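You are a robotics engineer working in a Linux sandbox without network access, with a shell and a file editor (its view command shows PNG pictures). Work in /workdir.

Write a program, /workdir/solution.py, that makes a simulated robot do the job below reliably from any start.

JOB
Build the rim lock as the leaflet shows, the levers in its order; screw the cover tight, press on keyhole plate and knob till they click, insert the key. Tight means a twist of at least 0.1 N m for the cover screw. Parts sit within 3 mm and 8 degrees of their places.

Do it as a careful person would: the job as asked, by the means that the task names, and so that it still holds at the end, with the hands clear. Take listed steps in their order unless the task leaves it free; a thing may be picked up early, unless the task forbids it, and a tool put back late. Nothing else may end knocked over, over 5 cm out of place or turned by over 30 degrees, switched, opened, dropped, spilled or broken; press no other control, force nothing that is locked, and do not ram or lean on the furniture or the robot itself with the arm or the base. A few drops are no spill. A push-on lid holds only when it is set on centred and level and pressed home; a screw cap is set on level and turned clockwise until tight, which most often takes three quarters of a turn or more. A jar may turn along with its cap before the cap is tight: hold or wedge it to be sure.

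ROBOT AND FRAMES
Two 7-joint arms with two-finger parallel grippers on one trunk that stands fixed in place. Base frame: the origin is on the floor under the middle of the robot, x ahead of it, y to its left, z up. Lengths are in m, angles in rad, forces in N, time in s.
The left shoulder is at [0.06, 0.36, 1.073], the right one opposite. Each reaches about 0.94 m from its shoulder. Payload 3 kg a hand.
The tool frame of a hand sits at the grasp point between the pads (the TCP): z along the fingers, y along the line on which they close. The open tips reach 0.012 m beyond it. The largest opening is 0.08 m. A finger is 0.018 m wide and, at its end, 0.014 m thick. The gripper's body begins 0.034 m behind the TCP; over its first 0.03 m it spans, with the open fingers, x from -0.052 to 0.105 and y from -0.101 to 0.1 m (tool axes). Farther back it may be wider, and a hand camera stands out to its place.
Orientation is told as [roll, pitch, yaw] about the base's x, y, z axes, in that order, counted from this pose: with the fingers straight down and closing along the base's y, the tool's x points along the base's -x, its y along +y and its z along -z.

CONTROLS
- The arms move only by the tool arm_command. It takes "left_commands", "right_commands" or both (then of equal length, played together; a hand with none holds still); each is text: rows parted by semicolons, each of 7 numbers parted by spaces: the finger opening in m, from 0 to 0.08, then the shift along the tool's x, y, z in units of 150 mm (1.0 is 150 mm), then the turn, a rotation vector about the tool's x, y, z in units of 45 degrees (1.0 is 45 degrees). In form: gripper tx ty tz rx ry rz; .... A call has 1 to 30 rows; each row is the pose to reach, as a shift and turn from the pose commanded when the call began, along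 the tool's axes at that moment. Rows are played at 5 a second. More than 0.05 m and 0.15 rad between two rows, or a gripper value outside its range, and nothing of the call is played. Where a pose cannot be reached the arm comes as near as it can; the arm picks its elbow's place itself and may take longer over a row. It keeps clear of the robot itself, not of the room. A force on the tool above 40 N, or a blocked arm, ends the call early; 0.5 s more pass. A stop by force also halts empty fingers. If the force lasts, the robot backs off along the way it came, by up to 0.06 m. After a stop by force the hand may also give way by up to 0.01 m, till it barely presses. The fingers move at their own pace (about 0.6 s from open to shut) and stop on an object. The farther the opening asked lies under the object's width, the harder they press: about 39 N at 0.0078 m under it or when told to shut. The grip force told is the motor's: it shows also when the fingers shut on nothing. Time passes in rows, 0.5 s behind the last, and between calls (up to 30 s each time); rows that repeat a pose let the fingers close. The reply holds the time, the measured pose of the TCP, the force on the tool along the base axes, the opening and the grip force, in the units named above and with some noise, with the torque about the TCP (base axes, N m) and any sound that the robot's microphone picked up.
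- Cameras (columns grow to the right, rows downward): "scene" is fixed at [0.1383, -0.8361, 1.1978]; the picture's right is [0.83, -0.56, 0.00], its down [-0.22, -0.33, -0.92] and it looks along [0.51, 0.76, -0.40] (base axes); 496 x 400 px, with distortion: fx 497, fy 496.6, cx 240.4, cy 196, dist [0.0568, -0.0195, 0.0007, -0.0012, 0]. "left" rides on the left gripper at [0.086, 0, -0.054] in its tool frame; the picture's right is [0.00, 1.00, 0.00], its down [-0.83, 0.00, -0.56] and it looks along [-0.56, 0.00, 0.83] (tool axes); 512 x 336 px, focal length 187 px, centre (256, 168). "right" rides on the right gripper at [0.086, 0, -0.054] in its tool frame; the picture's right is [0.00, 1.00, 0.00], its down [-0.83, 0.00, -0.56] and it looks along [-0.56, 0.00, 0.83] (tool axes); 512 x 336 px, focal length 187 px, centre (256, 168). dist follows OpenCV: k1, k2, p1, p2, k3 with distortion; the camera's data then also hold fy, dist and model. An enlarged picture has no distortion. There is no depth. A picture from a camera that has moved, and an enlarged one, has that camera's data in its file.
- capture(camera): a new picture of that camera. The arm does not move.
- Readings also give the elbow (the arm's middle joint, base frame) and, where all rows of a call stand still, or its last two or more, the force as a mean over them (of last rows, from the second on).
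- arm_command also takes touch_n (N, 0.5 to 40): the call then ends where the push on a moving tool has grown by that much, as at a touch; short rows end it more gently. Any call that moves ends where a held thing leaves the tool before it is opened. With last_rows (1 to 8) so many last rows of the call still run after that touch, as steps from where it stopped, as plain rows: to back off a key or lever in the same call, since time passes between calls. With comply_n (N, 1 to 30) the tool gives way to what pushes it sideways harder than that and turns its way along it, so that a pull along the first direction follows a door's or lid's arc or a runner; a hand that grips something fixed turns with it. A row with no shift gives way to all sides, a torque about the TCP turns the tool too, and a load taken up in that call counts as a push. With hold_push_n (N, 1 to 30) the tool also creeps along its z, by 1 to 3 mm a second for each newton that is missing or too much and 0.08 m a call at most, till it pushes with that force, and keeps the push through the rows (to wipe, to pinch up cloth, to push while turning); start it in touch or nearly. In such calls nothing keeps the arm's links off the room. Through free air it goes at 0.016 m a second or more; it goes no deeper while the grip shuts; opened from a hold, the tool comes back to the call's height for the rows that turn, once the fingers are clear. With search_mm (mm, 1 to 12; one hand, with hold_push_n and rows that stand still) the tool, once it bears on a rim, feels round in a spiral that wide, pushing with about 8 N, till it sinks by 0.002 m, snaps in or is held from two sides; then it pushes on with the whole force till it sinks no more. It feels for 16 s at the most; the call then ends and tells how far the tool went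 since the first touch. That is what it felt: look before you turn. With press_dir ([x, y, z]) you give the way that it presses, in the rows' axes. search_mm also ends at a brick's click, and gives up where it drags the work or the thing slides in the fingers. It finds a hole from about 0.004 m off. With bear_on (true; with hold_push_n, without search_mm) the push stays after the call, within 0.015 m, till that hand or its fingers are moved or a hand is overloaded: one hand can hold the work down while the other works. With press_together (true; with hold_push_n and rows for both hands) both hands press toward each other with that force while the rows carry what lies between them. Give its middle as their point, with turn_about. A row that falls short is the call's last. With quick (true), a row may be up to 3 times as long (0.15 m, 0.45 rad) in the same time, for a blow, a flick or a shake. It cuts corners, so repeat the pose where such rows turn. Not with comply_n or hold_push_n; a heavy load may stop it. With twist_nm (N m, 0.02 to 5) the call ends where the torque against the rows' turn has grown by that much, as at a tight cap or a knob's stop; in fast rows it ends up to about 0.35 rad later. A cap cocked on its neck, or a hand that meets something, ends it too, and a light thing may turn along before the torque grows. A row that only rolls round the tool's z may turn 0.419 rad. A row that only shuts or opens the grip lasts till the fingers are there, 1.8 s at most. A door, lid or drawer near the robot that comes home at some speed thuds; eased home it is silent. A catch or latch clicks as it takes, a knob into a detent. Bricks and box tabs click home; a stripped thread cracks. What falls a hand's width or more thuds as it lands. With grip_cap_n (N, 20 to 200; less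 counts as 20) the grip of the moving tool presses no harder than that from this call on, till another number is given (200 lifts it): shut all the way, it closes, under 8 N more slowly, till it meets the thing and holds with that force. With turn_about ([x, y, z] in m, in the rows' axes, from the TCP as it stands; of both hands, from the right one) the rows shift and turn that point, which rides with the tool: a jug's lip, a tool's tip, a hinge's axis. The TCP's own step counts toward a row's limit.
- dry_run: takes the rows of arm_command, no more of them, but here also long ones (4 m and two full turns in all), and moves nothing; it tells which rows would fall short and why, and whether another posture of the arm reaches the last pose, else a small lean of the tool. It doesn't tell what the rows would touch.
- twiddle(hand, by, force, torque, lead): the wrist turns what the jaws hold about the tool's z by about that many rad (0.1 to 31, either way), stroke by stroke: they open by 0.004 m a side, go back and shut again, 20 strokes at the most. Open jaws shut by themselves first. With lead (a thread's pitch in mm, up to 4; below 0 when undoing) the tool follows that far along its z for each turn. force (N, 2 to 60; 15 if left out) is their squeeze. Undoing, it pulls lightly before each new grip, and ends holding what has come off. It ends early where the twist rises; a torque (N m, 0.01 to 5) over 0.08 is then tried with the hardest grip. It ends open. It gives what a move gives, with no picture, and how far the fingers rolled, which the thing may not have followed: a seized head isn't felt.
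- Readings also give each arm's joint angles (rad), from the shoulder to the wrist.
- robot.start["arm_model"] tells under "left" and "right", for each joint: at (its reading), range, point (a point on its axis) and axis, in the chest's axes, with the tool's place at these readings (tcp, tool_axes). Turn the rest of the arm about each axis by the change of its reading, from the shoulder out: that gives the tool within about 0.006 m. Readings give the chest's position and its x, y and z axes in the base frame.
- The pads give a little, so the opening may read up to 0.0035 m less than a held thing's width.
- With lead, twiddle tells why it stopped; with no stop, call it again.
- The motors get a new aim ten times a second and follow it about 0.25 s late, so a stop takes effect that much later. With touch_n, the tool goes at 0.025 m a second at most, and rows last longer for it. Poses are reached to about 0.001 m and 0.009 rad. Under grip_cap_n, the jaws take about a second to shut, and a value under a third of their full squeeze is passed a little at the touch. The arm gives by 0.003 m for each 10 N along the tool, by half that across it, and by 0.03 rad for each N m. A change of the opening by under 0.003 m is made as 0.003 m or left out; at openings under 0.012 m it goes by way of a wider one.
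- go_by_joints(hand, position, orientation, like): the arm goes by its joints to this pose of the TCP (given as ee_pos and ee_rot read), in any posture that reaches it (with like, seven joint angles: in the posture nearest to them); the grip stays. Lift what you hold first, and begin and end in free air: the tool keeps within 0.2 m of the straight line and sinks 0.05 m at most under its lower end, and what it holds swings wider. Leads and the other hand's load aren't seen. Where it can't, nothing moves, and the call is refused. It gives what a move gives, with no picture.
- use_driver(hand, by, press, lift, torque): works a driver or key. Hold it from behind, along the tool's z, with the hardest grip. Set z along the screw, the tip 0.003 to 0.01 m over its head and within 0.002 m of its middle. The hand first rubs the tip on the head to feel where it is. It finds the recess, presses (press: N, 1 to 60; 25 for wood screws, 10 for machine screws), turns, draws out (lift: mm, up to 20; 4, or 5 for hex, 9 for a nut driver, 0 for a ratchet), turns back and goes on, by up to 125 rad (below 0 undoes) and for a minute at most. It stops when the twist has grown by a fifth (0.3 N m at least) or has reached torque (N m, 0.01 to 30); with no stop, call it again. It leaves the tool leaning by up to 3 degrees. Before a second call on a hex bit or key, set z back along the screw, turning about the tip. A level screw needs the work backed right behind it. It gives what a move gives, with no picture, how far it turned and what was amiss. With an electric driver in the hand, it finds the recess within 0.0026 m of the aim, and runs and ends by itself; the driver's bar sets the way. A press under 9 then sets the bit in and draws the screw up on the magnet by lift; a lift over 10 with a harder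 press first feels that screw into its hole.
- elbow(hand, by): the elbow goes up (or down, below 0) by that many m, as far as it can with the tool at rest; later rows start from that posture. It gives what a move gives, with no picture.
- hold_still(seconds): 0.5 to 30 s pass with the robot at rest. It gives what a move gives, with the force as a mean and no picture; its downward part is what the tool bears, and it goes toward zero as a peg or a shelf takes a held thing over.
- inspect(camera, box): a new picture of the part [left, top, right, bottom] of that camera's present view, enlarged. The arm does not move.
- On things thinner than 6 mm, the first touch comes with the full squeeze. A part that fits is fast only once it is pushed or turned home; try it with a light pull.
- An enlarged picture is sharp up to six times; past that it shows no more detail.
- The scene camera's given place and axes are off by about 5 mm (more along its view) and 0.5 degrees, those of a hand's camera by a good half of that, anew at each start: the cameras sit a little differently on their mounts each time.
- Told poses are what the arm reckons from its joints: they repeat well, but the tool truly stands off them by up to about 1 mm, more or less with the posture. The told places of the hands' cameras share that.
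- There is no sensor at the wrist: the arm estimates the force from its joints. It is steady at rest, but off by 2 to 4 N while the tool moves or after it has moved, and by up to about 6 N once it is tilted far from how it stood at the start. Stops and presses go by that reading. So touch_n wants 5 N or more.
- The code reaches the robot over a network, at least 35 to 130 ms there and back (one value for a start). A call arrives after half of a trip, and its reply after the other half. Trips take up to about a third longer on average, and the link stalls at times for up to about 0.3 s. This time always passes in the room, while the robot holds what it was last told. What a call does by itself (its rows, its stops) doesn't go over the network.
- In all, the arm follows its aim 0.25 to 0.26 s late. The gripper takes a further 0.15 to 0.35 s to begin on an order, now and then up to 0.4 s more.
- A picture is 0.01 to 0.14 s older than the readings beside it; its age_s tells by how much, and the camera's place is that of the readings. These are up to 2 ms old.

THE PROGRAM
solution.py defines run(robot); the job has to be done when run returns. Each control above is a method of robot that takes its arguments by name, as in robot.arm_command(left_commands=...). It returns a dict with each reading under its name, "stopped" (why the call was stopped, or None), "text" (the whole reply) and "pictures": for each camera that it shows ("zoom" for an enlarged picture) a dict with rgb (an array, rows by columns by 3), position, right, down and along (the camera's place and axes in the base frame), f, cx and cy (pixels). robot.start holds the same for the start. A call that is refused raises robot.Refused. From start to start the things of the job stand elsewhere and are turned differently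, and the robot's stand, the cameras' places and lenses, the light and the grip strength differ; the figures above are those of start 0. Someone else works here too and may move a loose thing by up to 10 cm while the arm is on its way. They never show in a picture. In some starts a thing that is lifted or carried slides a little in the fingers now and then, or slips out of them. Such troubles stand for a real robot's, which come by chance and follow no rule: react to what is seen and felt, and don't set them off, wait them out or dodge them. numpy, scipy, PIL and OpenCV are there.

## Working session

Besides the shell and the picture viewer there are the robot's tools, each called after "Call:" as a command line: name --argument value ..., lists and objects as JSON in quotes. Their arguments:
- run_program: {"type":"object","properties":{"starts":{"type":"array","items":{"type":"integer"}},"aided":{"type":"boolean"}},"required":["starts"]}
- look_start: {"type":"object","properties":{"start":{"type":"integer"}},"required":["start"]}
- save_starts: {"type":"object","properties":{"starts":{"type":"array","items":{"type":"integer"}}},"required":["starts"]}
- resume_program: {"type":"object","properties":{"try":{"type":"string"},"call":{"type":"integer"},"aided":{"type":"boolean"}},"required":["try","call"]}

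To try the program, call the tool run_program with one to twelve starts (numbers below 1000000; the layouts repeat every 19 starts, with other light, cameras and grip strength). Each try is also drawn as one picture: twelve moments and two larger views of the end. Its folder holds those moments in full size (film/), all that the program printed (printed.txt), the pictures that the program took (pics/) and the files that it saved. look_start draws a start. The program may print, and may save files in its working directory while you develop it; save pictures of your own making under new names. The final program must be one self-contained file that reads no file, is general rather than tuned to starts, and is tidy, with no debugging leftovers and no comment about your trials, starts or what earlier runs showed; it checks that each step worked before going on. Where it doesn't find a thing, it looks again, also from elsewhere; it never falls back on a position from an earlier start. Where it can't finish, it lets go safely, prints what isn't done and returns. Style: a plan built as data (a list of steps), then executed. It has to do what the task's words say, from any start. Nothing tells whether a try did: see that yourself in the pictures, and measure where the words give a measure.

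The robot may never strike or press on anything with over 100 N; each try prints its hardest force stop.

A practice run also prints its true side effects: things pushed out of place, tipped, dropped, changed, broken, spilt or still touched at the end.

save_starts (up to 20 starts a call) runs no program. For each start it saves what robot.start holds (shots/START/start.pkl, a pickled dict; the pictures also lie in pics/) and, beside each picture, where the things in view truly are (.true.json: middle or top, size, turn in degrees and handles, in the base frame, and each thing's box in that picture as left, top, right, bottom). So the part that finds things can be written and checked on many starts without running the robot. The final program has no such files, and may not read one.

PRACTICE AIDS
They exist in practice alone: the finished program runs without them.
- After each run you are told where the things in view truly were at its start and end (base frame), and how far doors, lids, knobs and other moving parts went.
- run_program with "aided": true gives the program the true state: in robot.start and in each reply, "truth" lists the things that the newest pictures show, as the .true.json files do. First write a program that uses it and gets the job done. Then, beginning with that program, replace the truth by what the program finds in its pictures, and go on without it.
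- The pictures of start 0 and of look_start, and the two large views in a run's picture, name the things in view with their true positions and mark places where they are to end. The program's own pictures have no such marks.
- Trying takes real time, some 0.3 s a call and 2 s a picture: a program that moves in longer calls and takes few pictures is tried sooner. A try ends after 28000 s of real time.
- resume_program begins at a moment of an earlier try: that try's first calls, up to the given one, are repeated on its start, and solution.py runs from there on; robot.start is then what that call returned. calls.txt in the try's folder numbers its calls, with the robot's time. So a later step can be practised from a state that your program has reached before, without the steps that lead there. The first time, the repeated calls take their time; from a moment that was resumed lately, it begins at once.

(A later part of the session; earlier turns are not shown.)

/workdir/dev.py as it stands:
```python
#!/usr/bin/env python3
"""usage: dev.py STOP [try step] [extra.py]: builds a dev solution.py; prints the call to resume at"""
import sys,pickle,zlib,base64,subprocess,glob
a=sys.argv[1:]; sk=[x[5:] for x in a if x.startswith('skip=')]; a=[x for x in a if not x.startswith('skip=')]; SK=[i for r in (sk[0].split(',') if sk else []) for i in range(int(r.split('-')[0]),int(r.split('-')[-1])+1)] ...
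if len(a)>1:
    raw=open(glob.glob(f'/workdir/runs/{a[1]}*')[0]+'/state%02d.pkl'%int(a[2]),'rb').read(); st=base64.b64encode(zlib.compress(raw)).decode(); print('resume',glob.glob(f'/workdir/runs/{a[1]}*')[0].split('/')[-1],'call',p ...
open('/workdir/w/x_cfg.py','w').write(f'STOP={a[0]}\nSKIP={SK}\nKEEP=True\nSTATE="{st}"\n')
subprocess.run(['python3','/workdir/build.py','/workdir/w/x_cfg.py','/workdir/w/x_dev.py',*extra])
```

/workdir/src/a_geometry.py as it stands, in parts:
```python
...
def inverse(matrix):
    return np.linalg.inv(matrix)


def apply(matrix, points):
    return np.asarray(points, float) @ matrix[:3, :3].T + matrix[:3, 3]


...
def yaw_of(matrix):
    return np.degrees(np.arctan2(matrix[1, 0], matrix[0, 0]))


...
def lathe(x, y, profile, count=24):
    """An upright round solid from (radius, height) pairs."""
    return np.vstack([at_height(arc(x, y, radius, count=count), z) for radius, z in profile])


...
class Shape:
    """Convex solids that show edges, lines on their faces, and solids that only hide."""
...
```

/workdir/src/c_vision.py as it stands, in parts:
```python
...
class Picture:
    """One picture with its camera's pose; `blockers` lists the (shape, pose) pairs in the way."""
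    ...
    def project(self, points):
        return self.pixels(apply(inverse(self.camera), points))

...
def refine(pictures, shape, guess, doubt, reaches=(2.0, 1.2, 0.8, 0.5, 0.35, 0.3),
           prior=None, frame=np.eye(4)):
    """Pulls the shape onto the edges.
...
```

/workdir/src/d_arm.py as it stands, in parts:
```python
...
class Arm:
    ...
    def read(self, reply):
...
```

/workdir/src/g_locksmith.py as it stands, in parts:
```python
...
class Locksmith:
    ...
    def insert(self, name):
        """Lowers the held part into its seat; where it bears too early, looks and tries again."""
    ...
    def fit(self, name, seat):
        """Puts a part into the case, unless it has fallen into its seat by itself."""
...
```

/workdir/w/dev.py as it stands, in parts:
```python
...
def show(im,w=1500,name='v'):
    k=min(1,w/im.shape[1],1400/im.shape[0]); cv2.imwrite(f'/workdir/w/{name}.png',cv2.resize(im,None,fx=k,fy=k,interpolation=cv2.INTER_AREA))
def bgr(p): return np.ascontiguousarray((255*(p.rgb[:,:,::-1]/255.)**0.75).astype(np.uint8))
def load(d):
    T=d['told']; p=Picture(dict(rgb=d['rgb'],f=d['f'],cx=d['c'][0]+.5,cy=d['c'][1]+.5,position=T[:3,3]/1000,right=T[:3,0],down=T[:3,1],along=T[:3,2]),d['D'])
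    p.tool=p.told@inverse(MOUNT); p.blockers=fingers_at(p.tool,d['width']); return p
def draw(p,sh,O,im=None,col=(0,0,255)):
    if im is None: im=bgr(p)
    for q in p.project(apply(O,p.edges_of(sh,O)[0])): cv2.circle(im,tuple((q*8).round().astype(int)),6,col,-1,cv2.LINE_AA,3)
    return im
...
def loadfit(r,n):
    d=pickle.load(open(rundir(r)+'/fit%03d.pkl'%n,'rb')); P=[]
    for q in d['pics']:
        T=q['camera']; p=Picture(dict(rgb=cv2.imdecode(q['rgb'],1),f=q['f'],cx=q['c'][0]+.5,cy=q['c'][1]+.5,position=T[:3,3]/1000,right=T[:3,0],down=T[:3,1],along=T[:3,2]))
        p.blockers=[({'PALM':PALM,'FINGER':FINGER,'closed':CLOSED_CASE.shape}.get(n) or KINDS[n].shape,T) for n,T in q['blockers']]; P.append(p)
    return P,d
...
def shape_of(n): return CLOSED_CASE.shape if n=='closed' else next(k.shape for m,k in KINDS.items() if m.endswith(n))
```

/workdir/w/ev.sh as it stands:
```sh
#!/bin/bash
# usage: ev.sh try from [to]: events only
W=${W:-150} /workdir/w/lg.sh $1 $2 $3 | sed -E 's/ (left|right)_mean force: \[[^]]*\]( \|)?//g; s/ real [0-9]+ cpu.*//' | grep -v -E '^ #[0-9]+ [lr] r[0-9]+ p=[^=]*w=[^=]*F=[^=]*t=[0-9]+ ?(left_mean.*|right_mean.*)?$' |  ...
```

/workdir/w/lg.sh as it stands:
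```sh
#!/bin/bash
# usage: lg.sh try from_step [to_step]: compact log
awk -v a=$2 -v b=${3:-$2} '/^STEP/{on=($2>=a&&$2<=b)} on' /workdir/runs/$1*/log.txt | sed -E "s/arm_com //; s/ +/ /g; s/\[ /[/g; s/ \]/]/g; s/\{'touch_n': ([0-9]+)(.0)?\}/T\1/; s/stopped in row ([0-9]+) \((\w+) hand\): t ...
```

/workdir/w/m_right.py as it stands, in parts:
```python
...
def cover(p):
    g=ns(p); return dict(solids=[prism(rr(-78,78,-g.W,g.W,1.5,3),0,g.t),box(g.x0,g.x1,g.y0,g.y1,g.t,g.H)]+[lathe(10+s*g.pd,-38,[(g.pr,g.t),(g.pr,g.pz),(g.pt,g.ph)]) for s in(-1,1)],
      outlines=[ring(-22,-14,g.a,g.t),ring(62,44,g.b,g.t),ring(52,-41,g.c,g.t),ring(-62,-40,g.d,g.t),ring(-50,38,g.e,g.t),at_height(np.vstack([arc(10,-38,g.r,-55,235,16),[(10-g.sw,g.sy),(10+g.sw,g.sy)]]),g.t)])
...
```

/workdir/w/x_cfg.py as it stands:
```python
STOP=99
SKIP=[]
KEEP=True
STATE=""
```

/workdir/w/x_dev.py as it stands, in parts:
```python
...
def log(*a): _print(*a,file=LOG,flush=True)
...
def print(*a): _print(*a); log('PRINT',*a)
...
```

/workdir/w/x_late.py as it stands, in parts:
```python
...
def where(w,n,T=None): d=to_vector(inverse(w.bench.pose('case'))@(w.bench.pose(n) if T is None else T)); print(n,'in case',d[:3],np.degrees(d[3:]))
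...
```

View /workdir/w/v.png

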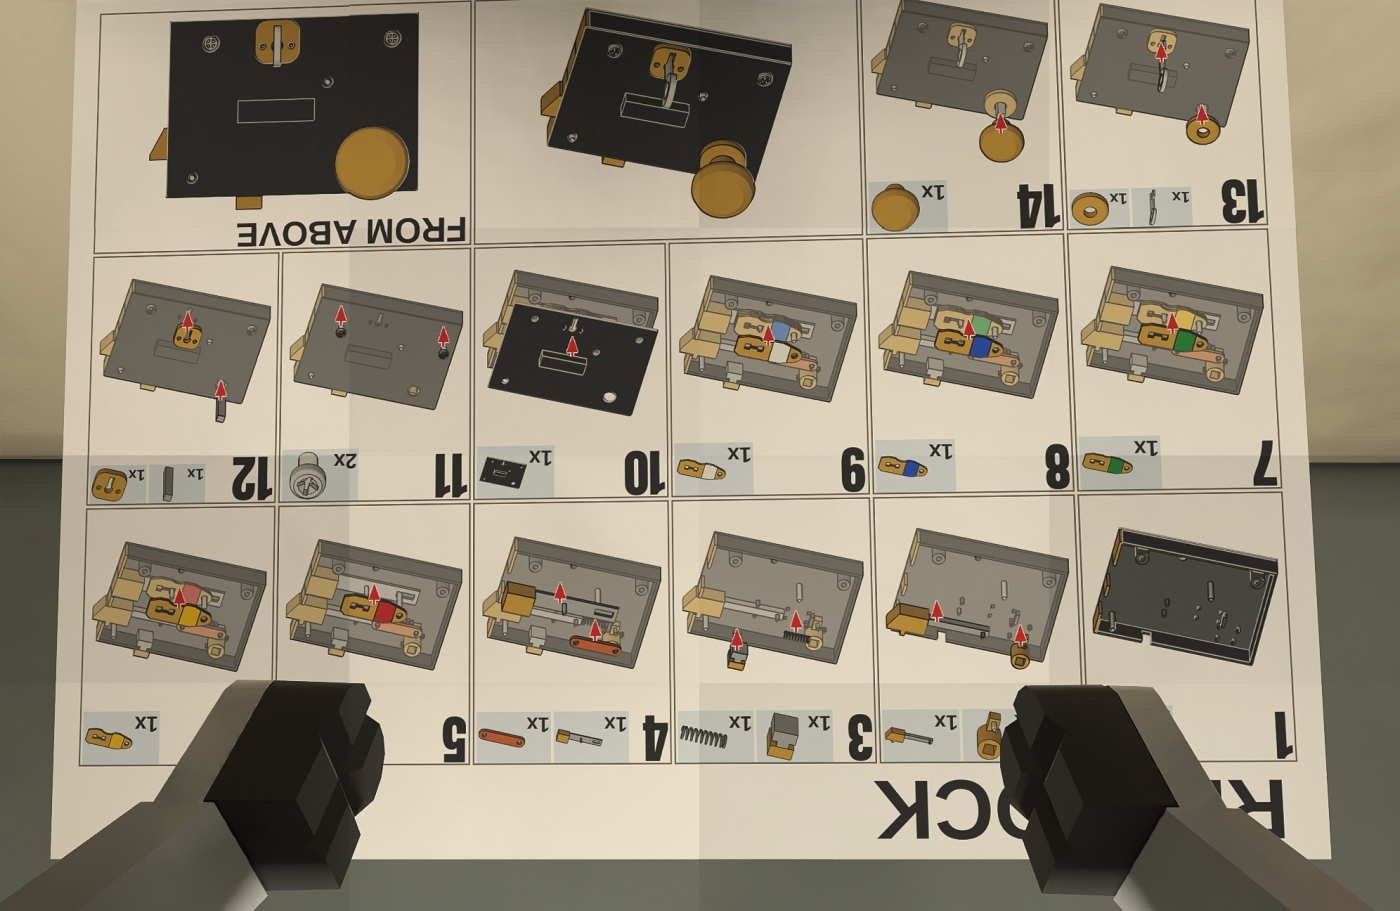

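```bash
cd /workdir && cat > w/ortho.py <<'E'
from dev import *
def pic(R,n,corr):
    f=glob.glob(R+'/pics/%03d_*.json'%n)[0]; d=json.load(open(f)); d['rgb']=cv2.imread(f[:-4]+'png')[:,:,::-1].copy(); return Picture(d,corr)
def ortho(p,T,x0,x1,y0,y1,z,k=4,step=10):
    xs=np.arange(x0,x1,1/k); ys=np.arange(y1,y0,-1/k); X,Y=np.meshgrid(xs,ys)
    q=p.project(apply(T,np.c_[X.ravel(),Y.ravel(),np.full(X.size,z)])).reshape(*X.shape,2).astype(np.float32)
    im=cv2.remap(bgr(p),q[...,0],q[...,1],cv2.INTER_CUBIC)
    for x in range(int(np.ceil(x0/step))*step,int(x1),step):
        u=int((x-x0)*k); cv2.line(im,(u,0),(u,8),(0,255,255)); x%(2*step)==0 and cv2.putText(im,str(x),(u-10,20),0,.35,(0,255,255))
    for y in range(int(np.ceil(y0/step))*step,int(y1),step):
        v=int((y1-y)*k); cv2.line(im,(0,v),(8,v),(0,255,255)); y%(2*step)==0 and cv2.putText(im,str(y),(10,v+4),0,.35,(0,255,255))
    return im
E
cd w && python3 - <<'E'
from ortho import *
R='/workdir/runs/030_start21'
st=pickle.load(open(R+'/state01.pkl','rb')); T=st['loose']['tray']
a=[ortho(pic(R,n,st['arms'][0]['correction']),T,-105,105,-90,90,16,3) for n in (11,12)]
a=np.where(a[0].any(2,keepdims=True),a[0],a[1])
for k in st['loose']:
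    if 'lever' in k or k=='rose': print(k,(inverse(T)@st['loose'][k])[:3,3],yaw_of(inverse(T)@st['loose'][k]))
R='/workdir/runs/030_start22'
import re
n=[int(m) for m in re.findall(r'fit(\d+) check knob',open(R+'/log.txt').read())]; print(n)
st=pickle.load(open(R+'/state25.pkl','rb')); T=st['loose']['rack']
print(st['n'],sorted(glob.glob(R+'/pics/*'))[-6:])
show(a)
E
cd ..; grep -n -E "STEP 2[45]" -A8 runs/030_start22/log.txt | cut -c1-110 | head -24
```

```text
rose [51.94 53.36  7.84] -78.61371593446952
green lever [-25.14  56.86  15.91] 179.64339962820142
red lever [-25.06  -1.41  15.87] 179.68483890969858
blue lever [79.14 -0.87 15.86] -179.81377366986166
yellow lever [ 79.3  -58.74  15.87] -179.9576180042158
white lever [-24.98 -59.56  15.85] 179.6379002254111
[193, 202]
718 ['/workdir/runs/030_start22/pics/837_zoom.json', '/workdir/runs/030_start22/pics/837_zoom.png', '/workdir/runs/030_start22/pics/838_zoom.json', '/workdir/runs/030_start22/pics/838_zoom.png', '/workdir/runs/030_start22/pics/839_zoom.json', '/workdir/runs/030_start22/pics/839_zoom.png']
717:STEP 24 fit the key real 3371 cpu 103 {'arm_command': 1206, 'inspect': 175, 'capture': 4, 'twiddle': 1875}
718-  #663 arm_com r rows=20  p=[ 692.2 -265.9  848.9] w=34.8 F=[-0.3  0.5 -0.4] t=1290 stops so far: 1, the h
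719-  #664 arm_com r rows=7  p=[ 667.8 -312.6  843.1] w=34.8 F=[-0.9  0.7 -0.6] t=1292 stops so far: 1, the ha
720-  #665 arm_com r rows=1  p=[ 667.8 -312.6  843.2] w=29.9 F=[-1.   0.7 -0.6] t=1293 left_mean force: [-1.91
721-  fit170 check key p=[ 669.71 -314.5   748.45] yaw -91.9 tilt 3.0 share 0.67 n 58 d0=[ 1.44 -0.37 -0.  ] [
722-  #667 arm_com r rows=3  p=[ 666.8 -314.4  827.1] w=16.8 F=[-1.4  0.3  0.6] t=1294 stops so far: 1, the ha
723-  #668 arm_com r rows=9 {'touch_n': 7.0} p=[ 667.7 -314.5  813.6] w=16.8 F=[-0.6 -0.2  0.2] t=1297 stops s
724-  #669 arm_com r rows=1  p=[ 667.7 -314.4  813.6] w=4.1 F=[-0.5  0.1  0.2] t=1298 left_mean force: [-2.06,
725-    TRUE long door key [ 719. -103.  818.] -97.0 0
--
780:STEP 25 fit the knob real 3502 cpu 114 {'arm_command': 1306, 'inspect': 195, 'capture': 4, 'twiddle': 1875
781-  #719 arm_com r rows=9  p=[ 735.6 -250.1  811.9] w=6.1 F=[-0.4  1.6  0.3] t=1359 stops so far: 1, the har
782-  #720 arm_com r rows=1  p=[ 735.7 -249.9  812.2] w=58.6 F=[-0.8  1.7  0.9] t=1360 left_mean force: [-1.43
783-  fit193 check knob p=[ 734.63 -249.41  747.87] yaw -91.2 tilt 0.1 share 0.74 n 59 d0=[-0.49 -0.31 -0.44] 
784-  #722 arm_com r rows=3  p=[ 735.2 -249.2  796.8] w=58.6 F=[-0.9  0.7  0. ] t=1362 stops so far: 1, the ha
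785-  #723 arm_com r rows=9 {'touch_n': 7.0} p=[ 736.  -249.4  782.7] w=58.6 F=[-1.5  2.  -0.1] t=1364 stops s
786-  #724 arm_com r rows=1  p=[ 735.9 -249.3  782.8] w=44.9 F=[-1.4  1.8 -0.1] t=1366 left_mean force: [-1.35
787-  #725 arm_com r rows=20  p=[ 781.9 -116.4  837.2] w=44.9 F=[-1.2  0.9 -2. ] t=1370 stops so far: 1, the h
788-  #726 arm_com r rows=11  p=[804.2 -54.2 834. ] w=44.9 F=[-1.5  1.2 -0.7] t=1373 stops so far: 1, the hard
```

View /workdir/w/v.png

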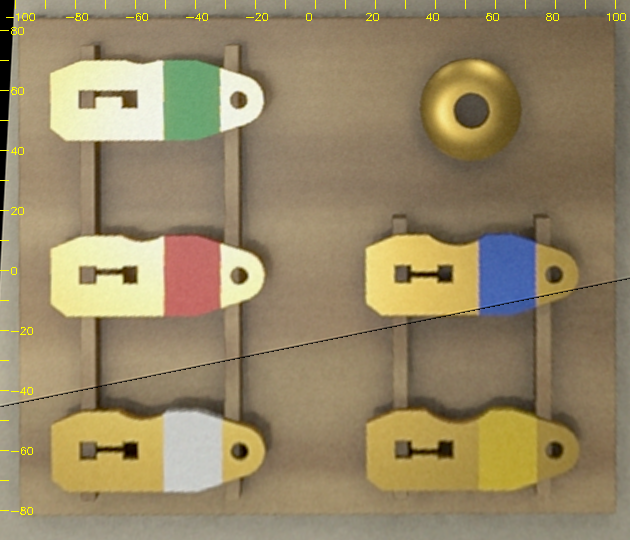

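```bash
cd /workdir && ls runs/030_start21/film runs/030_start21 | grep -v -E "pkl" | tr '\n' ' '; cd w; python3 - <<'E'
from ortho import *
R='/workdir/runs/030_start22'
st=pickle.load(open(R+'/state25.pkl','rb')); T=st['loose']['rack']; c=st['arms'][1]['correction']
ims=[ortho(pic(R,721,c),T,-60,60,-110,75,8,3)]
R='/workdir/runs/030_start21'
st=pickle.load(open(R+'/state23.pkl','rb')); T=st['loose']['rack']; c=st['arms'][1]['correction']
for f in sorted(glob.glob(R+'/pics/*_right.json')): print(f[-16:],json.load(open(f))['position'])
n=int(sorted(glob.glob(R+'/pics/*_right.json'))[-1].split('/')[-1][:3])
ims.append(ortho(pic(R,n,c),T,-60,60,-110,75,16,3))
a=cv2.imread(R+'/film.png')[600:,655:1265]; ims.append(cv2.resize(a,None,fx=1.4,fy=1.4))
show(pad(ims,1))
E
```

```text
runs/030_start21: calls.txt film film.png log.txt pics printed.txt solution.py  runs/030_start21/film: 00_0s.png 01_56s.png 02_102s.png 03_151s.png 04_243s.png 05_386s.png 06_595s.png 07_776s.png 08_1059s.png 09_1305s.png 10_1618s.png 11_1983s.png Traceback (most recent call last):
  File "<stdin>", line 4, in <module>
  File "/workdir/w/ortho.py", line 3, in pic
    f=glob.glob(R+'/pics/%03d_*.json'%n)[0]; d=json.load(open(f)); d['rgb']=cv2.imread(f[:-4]+'png')[:,:,::-1].copy(); return Picture(d,corr)
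      ~~~~~~~~~~~~~~~~~~~~~~~~~~~~~~~~~~^^^
IndexError: list index out of range
```

View /workdir/w/v.png

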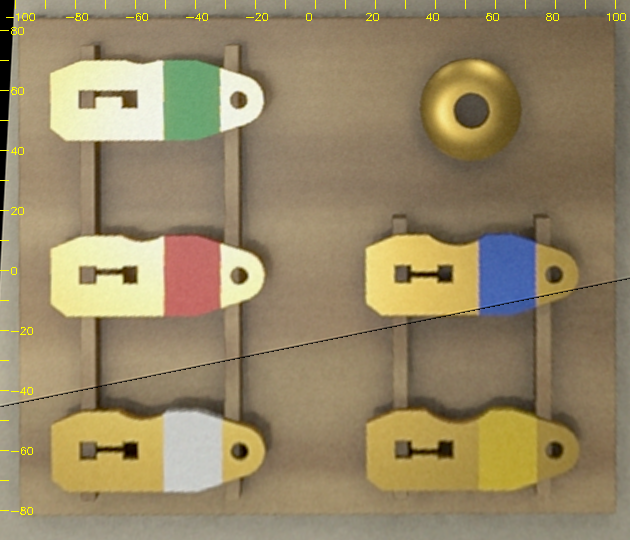

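```bash
cd /workdir/w; python3 - <<'E'
from ortho import *
R='/workdir/runs/030_start21'
st=pickle.load(open(R+'/state23.pkl','rb')); T=st['loose']['rack']; c=st['arms'][1]['correction']
ims=[]
fs=sorted(glob.glob(R+'/pics/*_right.json'))
print([f[-14:-11] for f in fs])
n=int(fs[-1].split('/')[-1][:3])
ims.append(ortho(pic(R,n,c),T,-60,60,-110,75,16,3))
a=cv2.imread(R+'/film.png')[660:900,930:1080]; ims.append(cv2.resize(a,None,fx=2.3,fy=2.3))
a=cv2.imread('/workdir/runs/030_start22/film/'+sorted(__import__('os').listdir('/workdir/runs/030_start22/film'))[-1]); ims.append(a)
show(pad(ims,1))
E
```

```text
['000', '020', '030', '757', '765']
```

View /workdir/w/v.png

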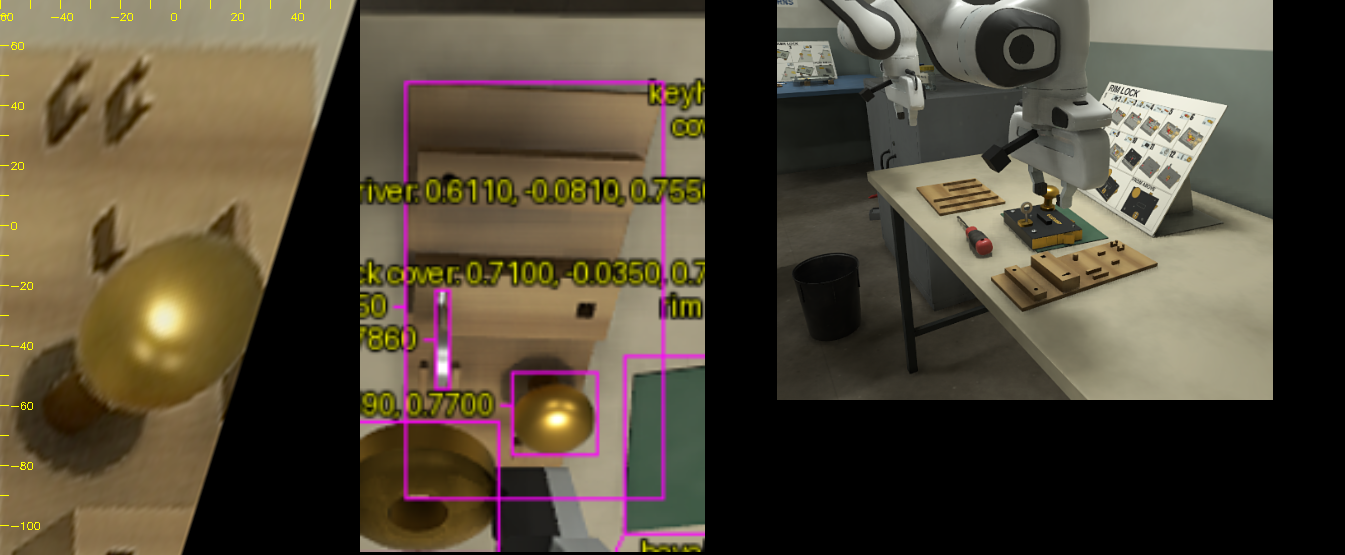

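```bash
cd /workdir; sed -n 840,886p runs/030_start21/log.txt | sed -E 's/arm_com //; s/ +/ /g; s/stops so far[^|]*\|?//; s/\(the readings.*//; s/(left|right)_mean force: \[[^]]*\]( \|)?//g' | grep -v -E "spot" | cut -c1-160; python3 - <<'E'
import re,glob,collections
D=collections.defaultdict(list)
for f in glob.glob('runs/030_*/log.txt')+glob.glob('runs/029_*/log.txt'):
    for m in re.finditer(r'fit\d+ (\w+) (\w+) .*share ([\d.]+) n (\d+)',open(f).read()):
        if m[1]!='spot': D[m[1],m[2]].append(float(m[3]))
for k in sorted(D): v=sorted(D[k]); print(*k,len(v),' '.join('%d'%(100*x) for x in (v if len(v)<10 else v[:4]+[v[len(v)//2],v[-1]])),end=' | ')
E
```

```text
 #767 r rows=18 {'touch_n': 7.0} p=[785.7 -44. 799.9] w=32.0 F=[ 0. -0.6 0.8] t=1810  stopped in row 11 (right hand): the force on the tool changed by as much a
 TRUE square spindle [786. -43. 785.] 7.0 1
 TRUE brass rose [786. -44. 803.] -124.0 15
 #768 r rows=5 p=[785.1 -44.2 813.2] w=32.0 F=[ 0.3 -0.2 -1.1] t=1812 
 fit217 view_lock closed p=[756.12 -98.58 742.25] yaw -80.2 tilt 0.1 share 0.79 n 192 d0=[-0.18 0.08 -0.04] [0.03 0. 0. ]
 fit218 view_lock closed p=[755.58 -99. 742.06] yaw -80.4 tilt 0.1 share 0.57 n 272 d0=[ 0.32 -0.6 -0.2 ] [-0.14 -0.01 -0.19]
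 fit219 in_hand rose p=[785.01 -43.39 799.85] yaw -35.1 tilt 0.5 share 0.39 n 91 d0=[-0.02 0.33 -0.33] [ 0.66 0.01 -0. ]
 fit220 in_hand rose p=[785.01 -43.39 799.85] yaw -35.1 tilt 0.5 share 0.39 n 91 d0=[-0.02 0.33 -0.33] [ 0.66 0.01 -0. ]
 #773 l rows=18 p=[618.6 331.3 930.9] w=80.0 F=[-0.3 -0.1 -0.2] t=1818   
 TRUE rim lock case [711. -35. 758.] -36.0 0
 TRUE dead bolt [718. -57. 756.] -36.0 0
 TRUE red lever [707. -50. 750.] -36.0 0
 TRUE yellow lever [707. -50. 753.] -36.0 1
 TRUE green lever [707. -50. 756.] -36.0 1
 TRUE blue lever [707. -49. 759.] -36.0 1
 TRUE white lever [707. -49. 762.] -36.0 1
 TRUE bevelled latch [754. -37. 756.] -36.0 0
 TRUE brass follower [689. 21. 756.] -48.0 4
 TRUE latch spring [701. 0. 750.] -36.0 1
 TRUE copper link [699. 1. 757.] -37.0 2
 TRUE snib slide [765. -7. 756.] -36.0 2
 TRUE black lock cover [711. -35. 773.] -36.0 0
 TRUE square spindle [690. 31. 782.] 42.0 18
 TRUE brass rose [686. 35. 800.] -119.0 1
 #774 r rows=10 p=[685.3 34.6 810.3] w=31.4 F=[ 1.5 -3.5 5.6] t=1821  stopped in row 10 (right hand): the force on the tool passed its limit at 52 N 
PRINT fit the rose: the right arm was stopped on its way
 TRUE brass follower [690. 21. 756.] -46.0 0
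 TRUE square spindle [694. 25. 771.] 44.0 0
 TRUE brass rose [785. -42. 799.] -125.0 2
 #775 r rows=9 p=[784.7 -42.3 809.4] w=31.4 F=[-1. 0.1 1.1] t=1823 
 #776 l rows=18 p=[628.9 142.2 850.6] w=80.0 F=[-0.1 0.7 0.3] t=1828 
 fit221 view_lock closed p=[756.49 -98.12 742.17] yaw -80.0 tilt 0.1 share 0.23 n 56 d0=[-0.39 0.44 -0.09] [ 0.01 -0.02 0.19]
PRINT fit the rose: the lock is not where it was
 TRUE brass rose [ 622. -329. 915.] 180.0 1
 #779 r rows=16 p=[ 621.1 -328.8 925.9] w=31.4 F=[-0.5 0.6 0.4] t=1832   
 #780 l rows=20 p=[ 569.2 -107.9 1079.7] w=80.0 F=[-0.4 0.9 -2. ] t=1837 left hand out of reach, approached as far as the arm can: row 18 (row 18: the arm would
PRINT fit the rose: the left arm was stopped on its way
 TRUE brass rose [ 664. -254. 915.] -166.0 1
 #781 r rows=16 p=[ 664. -254.3 925.8] w=31.4 F=[ 0.6 -0.1 1.1] t=1841 right hand out of reach, approached as far as the arm can: row 5 (row 5: the arm would me
PRINT fit the rose: the right arm was stopped on its way
PRINT FAILED 23
 #782 l rows=20 p=[619. 329.7 927.8] w=80.0 F=[-0.2 0.8 -1.7] t=1845 
 TRUE brass rose [684. 38. 800.] -119.0 1
 #783 r rows=16 p=[683.5 37.2 810.6] w=31.4 F=[ 0.8 -0.2 6.4] t=1849  stopped in row 16 (right hand): the force on the tool passed its limit at 44 N 
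PRINT the right arm was stopped on its way
STEP 24 fit the key real 4780 cpu 123 {'arm_command': 1529, 'inspect': 233, 'capture': 6, 'twiddle': 2885}
 TRUE brass rose [ 721. -115. 782.] -170.0 2
calibrate FINGER 8 85 85 87 87 89 90 91 91 | check bolt 12 32 64 65 66 77 82 | check case 4 75 77 82 84 | check cover 2 83 85 | check follower 8 86 91 93 93 93 94 94 94 | check key 3 67 83 87 | check knob 3 69 74 80 | check latch 11 20 24 30 48 86 93 | check lever 27 59 64 67 69 78 83 | check link 3 97 97 99 | check plate 3 98 99 100 | check rack 3 83 92 92 | check rose 9 43 45 46 51 93 96 96 98 98 | check screw 6 70 77 79 80 88 89 | check snib 4 86 92 92 93 | check spindle 3 96 98 100 | check spring 4 71 80 84 86 | in_hand bolt 4 68 70 74 80 | in_hand cover 2 68 70 | in_hand follower 4 74 77 84 86 | in_hand key 16 0 0 0 0 0 81 | in_hand knob 8 49 49 52 52 53 53 55 55 | in_hand latch 4 68 83 84 86 | in_hand lever 10 72 73 79 79 81 84 | in_hand link 4 85 87 87 91 | in_hand plate 3 83 85 95 | in_hand rose 12 35 35 38 38 40 77 | in_hand screw 5 69 71 77 79 84 | in_hand snib 5 81 83 85 86 87 | in_hand spindle 4 67 68 76 84 | in_hand spring 4 73 78 80 90 | line_up cover 3 69 79 83 | line_up follower 8 0 0 0 0 54 85 85 86 | line_up latch 4 77 83 84 86 | line_up plate 4 79 80 87 92 | line_up spindle 8 44 46 56 60 65 67 70 78 | read_leaflet leaflet 4 82 87 87 89 | sits bolt 4 75 78 79 83 | sits cover 2 45 85 | sits follower 4 75 77 87 94 | sits key 4 78 78 83 86 | sits knob 3 59 66 75 | sits latch 3 78 85 86 | sits lever 10 71 72 72 72 76 81 | sits link 3 85 88 88 | sits plate 3 95 95 98 | sits rose 2 87 88 | sits screw 5 73 74 75 75 77 | sits snib 4 92 94 95 97 | sits spindle 3 83 83 85 | sits spring 4 65 73 77 80 | tighten screw 17 36 38 54 57 67 73 | view_lock case 142 61 61 61 62 76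 99 | view_lock closed 142 23 31 48 49 61 84 | 
```

```bash
cd /workdir; X="spot|view_lock" W=140 w/ev.sh 030_start22 24 25 | head -90; grep -h "check latch" runs/030_*/log.txt | cut -c1-130
```

```text
STEP 24 fit the key
 fit170 check key p=[669.71 -314.5 748.45] yaw -91.9 tilt 3.0 share 0.67 n 58 d0=[1.44 -0.37 -0.] [0. 0.1 -0.61]
 #668 r r9 T7 p=[667.7 -314.5 813.6] w=16.8 F=[-0.6 -0.2 0.2] t=1297
 TRUE long door key [719. -103. 818.] -97.0 0
 fit173 in_hand key p=[718.91 -102.91 779.67] yaw -97.3 tilt 0.5 share 0.79 n 284 d0=[-0.03 0.16 0.63] [-0.02 0.08 0.12]
 fit174 line_up plate p=[718.56 -103.6 768.84] yaw -98.0 tilt 0.1 share 0.87 n 204 d0=[0.23 0.22 0.2] [0.04 -0.07 0.07]
 TRUE long door key [719. -104. 814.] -98.0 0
 TRUE long door key [719. -104. 781.] -98.0 0
 #679 r r20 T7 p=[719.5 -103.6 808.4] w=4.1 F=[-1.3 1.2 2.1] t=1313 TOUCH@20
 TRUE long door key [717. -103. 781.] -98.0 4
 fit177 sits key p=[715.21 -103.02 742.79] yaw -97.9 tilt 0.3 share 0.78 n 205 d0=[-0.25 -3.23 1.1] [0.37 0.09 -0.18]
PRINT fit the key: the key does not sit right
 fit180 sits key p=[715.8 -102.97 742.8] yaw -97.7 tilt 0.4 share 0.78 n 204 d0=[-0.47 -3.25 1.15] [0.49 0.2 0.]
 fit181 check key p=[714.95 -102.98 743.03] yaw -97.9 tilt 0.4 share 0.83 n 68 d0=[0.12 -0.85 0.23] [0.01 -0.01 -0.21]
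 #695 r r9 T7 p=[715.4 -103.2 809.4] w=16.8 F=[-1.7 0.2 0.8] t=1331
 TRUE long door key [721. -105. 818.] -97.0 4
 fit184 in_hand key p=[723.16 -104.98 779.54] yaw -97.4 tilt 3.2 share 0.79 n 270 d0=[0.01 4.23 -0.22] [3.16 0.06 0.06]
 fit185 line_up plate p=[718.6 -103.85 768.85] yaw -98.0 tilt 0.1 share 0.79 n 177 d0=[0.08 -0.08 0.14] [0.13 -0.01 0.06]
 TRUE long door key [719. -104. 818.] -98.0 0
 fit188 in_hand key p=[718.4 -103.97 779.66] yaw -97.9 tilt 0.3 share 0.81 n 275 d0=[0.05 -0.05 0.02] [0.16 -0.02 0.01]
 fit189 line_up plate p=[718.42 -103.64 768.98] yaw -97.9 tilt 0.1 share 0.80 n 167 d0=[-0.08 0.08 0.16] [0.14 0.04 -0.01]
 TRUE long door key [719. -104. 815.] -98.0 0
 TRUE long door key [719. -103. 781.] -98.0 0
 #710 r r20 T7 p=[719.4 -103.3 809.4] w=4.1 F=[-1.7 0.9 3.1] t=1350
 #711 r r2 T7 p=[719.6 -103.1 809.4] w=4.1 F=[-3. 0.4 6.] t=1351
 fit192 sits key p=[718.28 -103.85 743.] yaw -97.9 tilt 0.4 share 0.86 n 226 d0=[0.39 -0.15 0.98] [0.07 -0.42 -0.17]
STEP 25 fit the knob
 fit193 check knob p=[734.63 -249.41 747.87] yaw -91.2 tilt 0.1 share 0.74 n 59 d0=[-0.49 -0.31 -0.44] [-0.02 0.03 0.]
 #723 r r9 T7 p=[736. -249.4 782.7] w=58.6 F=[-1.5 2. -0.1] t=1364
 fit196 in_hand knob p=[803.77 -54.03 799.89] yaw -96.9 tilt 1.7 share 0.49 n 80 d0=[-0.18 0.27 -0.54] [1.8 0.09 0.01]
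 fit197 in_hand knob p=[803.77 -54.03 799.89] yaw -96.9 tilt 1.7 share 0.49 n 80 d0=[-0.18 0.27 -0.54] [1.8 0.09 0.01]
 fit198 line_up spindle p=[804.74 -56.57 745.35] yaw -96.7 tilt 0.0 share 0.65 n 30 d0=[2.34 2.6 0.11] [-0.04 0.02 -0.02]
 #738 r r13 T7 p=[806.5 -55.6 814.9] w=44.9 F=[-1.9 2.4 0.2] t=1387 TOUCH@13
 #739 r r8 T18 p=[808.3 -55.3 814.4] w=44.9 F=[-4. 0.9 14.8] t=1390
 TRUE square spindle [806. -55. 771.] 84.0 9
 #740 r r10 T30 p=[811.2 -55. 811.1] w=44.7 F=[-7.3 -2.1 32.2] t=1392 heard: snap |
 TRUE brass follower [797. -54. 756.] -96.0 0
 TRUE copper link [785. -74. 756.] -97.0 0
 TRUE square spindle [802. -55. 771.] 84.0 0
 fit201 sits knob p=[801.31 -54.14 779.02] yaw -96.7 tilt 0.4 share 0.75 n 127 d0=[-2.03 -4.01 0.82] [-0.51 0.06 -0.]
PRINT fit the knob: the knob does not sit right
 fit202 check knob p=[801.18 -54.24 779.3] yaw -96.7 tilt 0.5 share 0.80 n 69 d0=[0.11 -0.12 0.28] [-0.07 -0.06 -0.]
 #753 r r9 T7 p=[801.9 -54.8 812.6] w=57.7 F=[-0.8 0.3 -0.1] t=1409
 TRUE square spindle [805. -57. 792.] 84.0 1
 TRUE brass rose [805. -57. 773.] -26.0 0
 fit205 in_hand knob p=[804.11 -56.99 799.23] yaw -96.7 tilt 1.1 share 0.52 n 83 d0=[-0.07 -0.95 -0.25] [-0.74 0.02 0.]
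 fit206 in_hand knob p=[804.11 -56.99 799.23] yaw -96.7 tilt 1.1 share 0.52 n 83 d0=[-0.07 -0.95 -0.25] [-0.74 0.02 0.]
 fit207 line_up spindle p=[804.1 -56.55 745.06] yaw -96.6 tilt 0.2 share 0.44 n 19 d0=[0.18 -0.89 -0.03] [0.05 0.01 0.02]
 #762 r r13 T7 p=[805. -56.5 832.7] w=44.7 F=[-1.9 2.3 0.2] t=1421 TOUCH@4
 fit210 in_hand knob p=[801.76 -55.97 800.28] yaw -96.7 tilt 0.9 share 0.55 n 89 d0=[-0.03 -0.38 -0.11] [-0.52 0.02 0.]
 fit211 in_hand knob p=[801.76 -55.97 800.28] yaw -96.7 tilt 0.9 share 0.55 n 89 d0=[-0.03 -0.38 -0.11] [-0.52 0.02 0.]
 fit212 line_up spindle p=[801.73 -55.62 745.12] yaw -96.6 tilt 0.1 share 0.46 n 21 d0=[-0.67 -2.26 0.02] [0. -0.03 0.02]
 TRUE square spindle [802. -56. 771.] 84.0 1
 #770 r r13 T7 p=[802.7 -55.8 812.8] w=44.7 F=[-2.1 1.5 4.3] t=1430
 #771 r r8 T18 p=[805.3 -56. 812.4] w=44.7 F=[-2.2 0.5 17.8] t=1432
 TRUE brass follower [798. -54. 757.] -97.0 4
 TRUE copper link [785. -74. 757.] -98.0 4
 #772 r r10 T30 p=[809.2 -55.7 811.4] w=44.9 F=[-0.4 -1.4 36.4] t=1435
 fit215 sits knob p=[804.32 -55.52 778.57] yaw -96.6 tilt 0.5 share 0.59 n 106 d0=[-0.46 2.5 0.71] [0.37 0.01 0.]
  fit13 check latch p=[846.84 322.37 740.07] yaw -107.0 tilt 0.1 share 0.89 n 280 d0=[-0.45  1.29  0.14] [ 0.02  0.06 -0.08]
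  fit14 check latch p=[854.59 314.8  740.35] yaw -115.6 tilt 0.3 share 0.24 n 75 d0=[-7.45  3.98  0.03] [ 0.01 -0.   -0.5 ]
  fit14 check latch p=[907.17 258.13 740.21] yaw -79.6 tilt 0.0 share 0.86 n 323 d0=[-0.31  0.61  0.23] [-0.02 -0.05  0.25]
  fit15 check latch p=[843.31 284.11 740.5 ] yaw -79.1 tilt 0.1 share 0.30 n 95 d0=[-0.32  0.14  0.07] [-0.01  0.03  0.32]
  fit26 check latch p=[844.03 284.38 739.1 ] yaw -67.8 tilt 0.4 share 0.48 n 150 d0=[-1.   -0.09  0.15] [-0.02 -0.02 -0.18]
  fit27 check latch p=[622.05  59.12 740.24] yaw -15.2 tilt 0.0 share 0.93 n 289 d0=[-1.52  1.39  0.24] [-0.01  0.02 -0.15]
  fit14 check latch p=[817.74 271.71 740.17] yaw -85.7 tilt 0.1 share 0.86 n 267 d0=[-0.08  0.21  0.19] [0.06 0.08 0.19]
  fit15 check latch p=[666.51  47.53 740.06] yaw -89.8 tilt 0.0 share 0.88 n 272 d0=[-0.03 -1.09  0.06] [0.03 0.03 0.19]
  fit14 check latch p=[824.56 363.49 740.05] yaw -72.0 tilt 0.1 share 0.86 n 266 d0=[-0.86  0.61  0.08] [0.04 0.06 0.05]
  fit15 check latch p=[658.18  27.47 739.99] yaw -90.1 tilt 0.0 share 0.20 n 62 d0=[ 0.03  0.58 -0.01] [ 0.    0.02 -0.1 ]
  fit26 check latch p=[642.28 -45.63 741.72] yaw -88.0 tilt 0.5 share 0.59 n 186 d0=[-1.13 -0.99 -0.15] [0.07 0.03 0.11]
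```

```bash
cd /workdir; grep -h -E "sits cover|view_lock closed.*share 0.4" runs/030_start2[12]/log.txt | cut -c1-100 | head; python3 - <<'E'
import sys; sys.path.insert(0,'w'); from dev import *
import re
L=open('runs/030_start22/log.txt').read()+''
todo=[('030_start22',196),('030_start21',26),('030_start23',26)]
for r in ('030_start21','030_start22'):
    L=open(f'runs/{r}/log.txt').read()
    todo+=[(r,int(m)) for m in re.findall(r'fit(\d+) sits cover.*share 0.4',L)]
    todo+=[(r,int(m)) for m in re.findall(r'fit(\d+) view_lock closed.*share 0.4',L)][:1]
rows=[[]]
for r,n in todo:
    P,d=loadfit(r,n)
    for p in P:
        im=draw(p,shape_of(d['name']),d['pose']); cv2.putText(im,str(n),(4,16),0,.55,(0,255,255),1)
        if len(rows[-1])==3: rows.append([])
        rows[-1].append(im)
show(pad([pad(x,1) for x in rows],0),1536)
E
```

```text
  fit120 sits cover p=[757.7  -98.26 766.3 ] yaw -80.3 tilt 0.1 share 0.85 n 580 d0=[ 0.23 -0.01 -1.
  fit250 view_lock closed p=[709.97 -34.81 741.94] yaw -36.9 tilt 0.1 share 0.49 n 116 d0=[-0.41 -0.
  fit111 sits cover p=[758.14 -98.24 766.55] yaw -98.5 tilt 0.3 share 0.45 n 298 d0=[ 0.13  0.48 -0.
  fit159 view_lock closed p=[757.49 -98.81 741.94] yaw -97.7 tilt 0.0 share 0.49 n 265 d0=[ 0.19  0.
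  fit187 view_lock closed p=[757.48 -98.56 741.53] yaw -97.7 tilt 0.1 share 0.48 n 205 d0=[-0.14  0.
  fit191 view_lock closed p=[757.63 -98.75 741.5 ] yaw -97.7 tilt 0.1 share 0.49 n 256 d0=[ 0.15  0.
```

View /workdir/w/v.png

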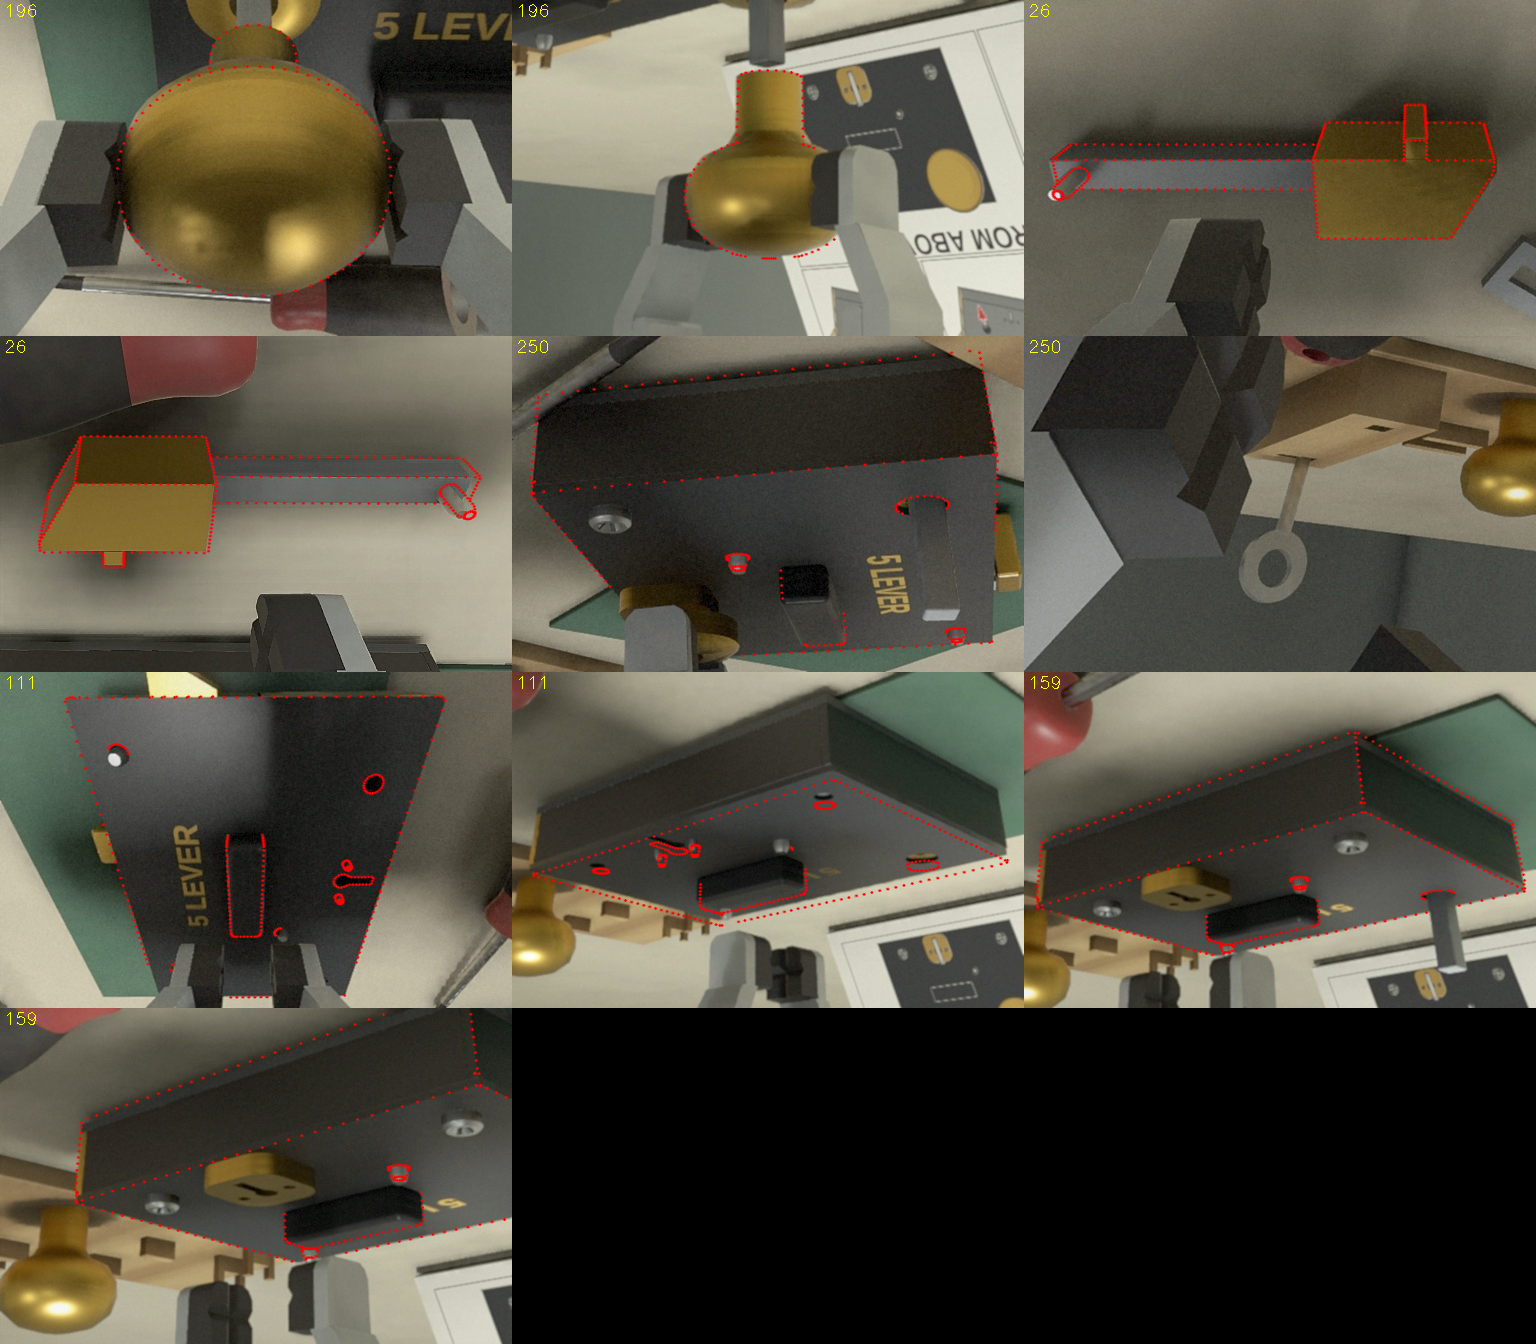

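```bash
cd /workdir; cat > w/t_knob.py <<'E'
from dev import *
from scipy.optimize import minimize
D=[loadfit('030_start22',n) for n in (196,201,193,205,215)]
def knob(v):
    el,hl,eu,hu,zc,R,rn=v
    a=np.radians([-70, -55, -40, -27, -13, 0, 13, 27, 40, 55, 70, 85])
    r=R*np.cos(a)**np.where(a>0,eu,el); h=zc+np.where(a>0,hu,hl)*np.sin(a)
    return Shape([lathe(0,0,[(rn,0),(rn,18)]),lathe(0,0,zip(r,h),32)],spacing=1.0)
def sc(v,pr=False):
    s=knob(v); t=[]
    for P,d in D:
        f=refine(P,s,d['pose'],[2,2,2,1,1,.01],reaches=(1.2,.8,.5,.3)); t.append(f.share)
    if pr: print(np.round(v,2),np.round(t,2))
    return -np.mean(t)
v=np.array([.97,13.5,.83,14.3,30,23,9.25]); st=np.array([.1,.6,.08,.4,.5,.2,.2]); b=sc(v,1)
for it in range(3):
    for i in range(7):
        for sg in (1,-1):
            while True:
                u=v.copy(); u[i]+=sg*st[i]; s=sc(u)
                if s<b-.002: v,b=u,s
                else: break
    st*=.6; sc(v,1)
P,d=D[0]; s=knob(v); f=refine(P,s,d['pose'],[2,2,2,1,1,.01],reaches=(1.2,.8,.5,.3))
P2,d2=D[1]; f2=refine(P2,s,d2['pose'],[2,2,2,1,1,.01],reaches=(1.2,.8,.5,.3))
show(np.hstack([draw(p,s,f.pose) for p in P]+[draw(P2[1],s,f2.pose)]),1536)
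E
cd w; time python3 t_knob.py
```

```text
[ 0.97 13.5   0.83 14.3  30.   23.    9.25] [0.55 0.73 0.77 0.51 0.6 ]
[ 0.97 13.5   0.83 14.3  30.   23.    9.25] [0.55 0.73 0.77 0.51 0.6 ]
[ 0.97 13.5   0.83 14.3  30.   23.    9.37] [0.6  0.71 0.77 0.54 0.58]
[ 0.93 13.5   0.8  14.3  29.64 23.    9.44] [0.62 0.72 0.79 0.57 0.59]
real	0m8.639s
user	0m14.833s
sys	0m0.084s
```

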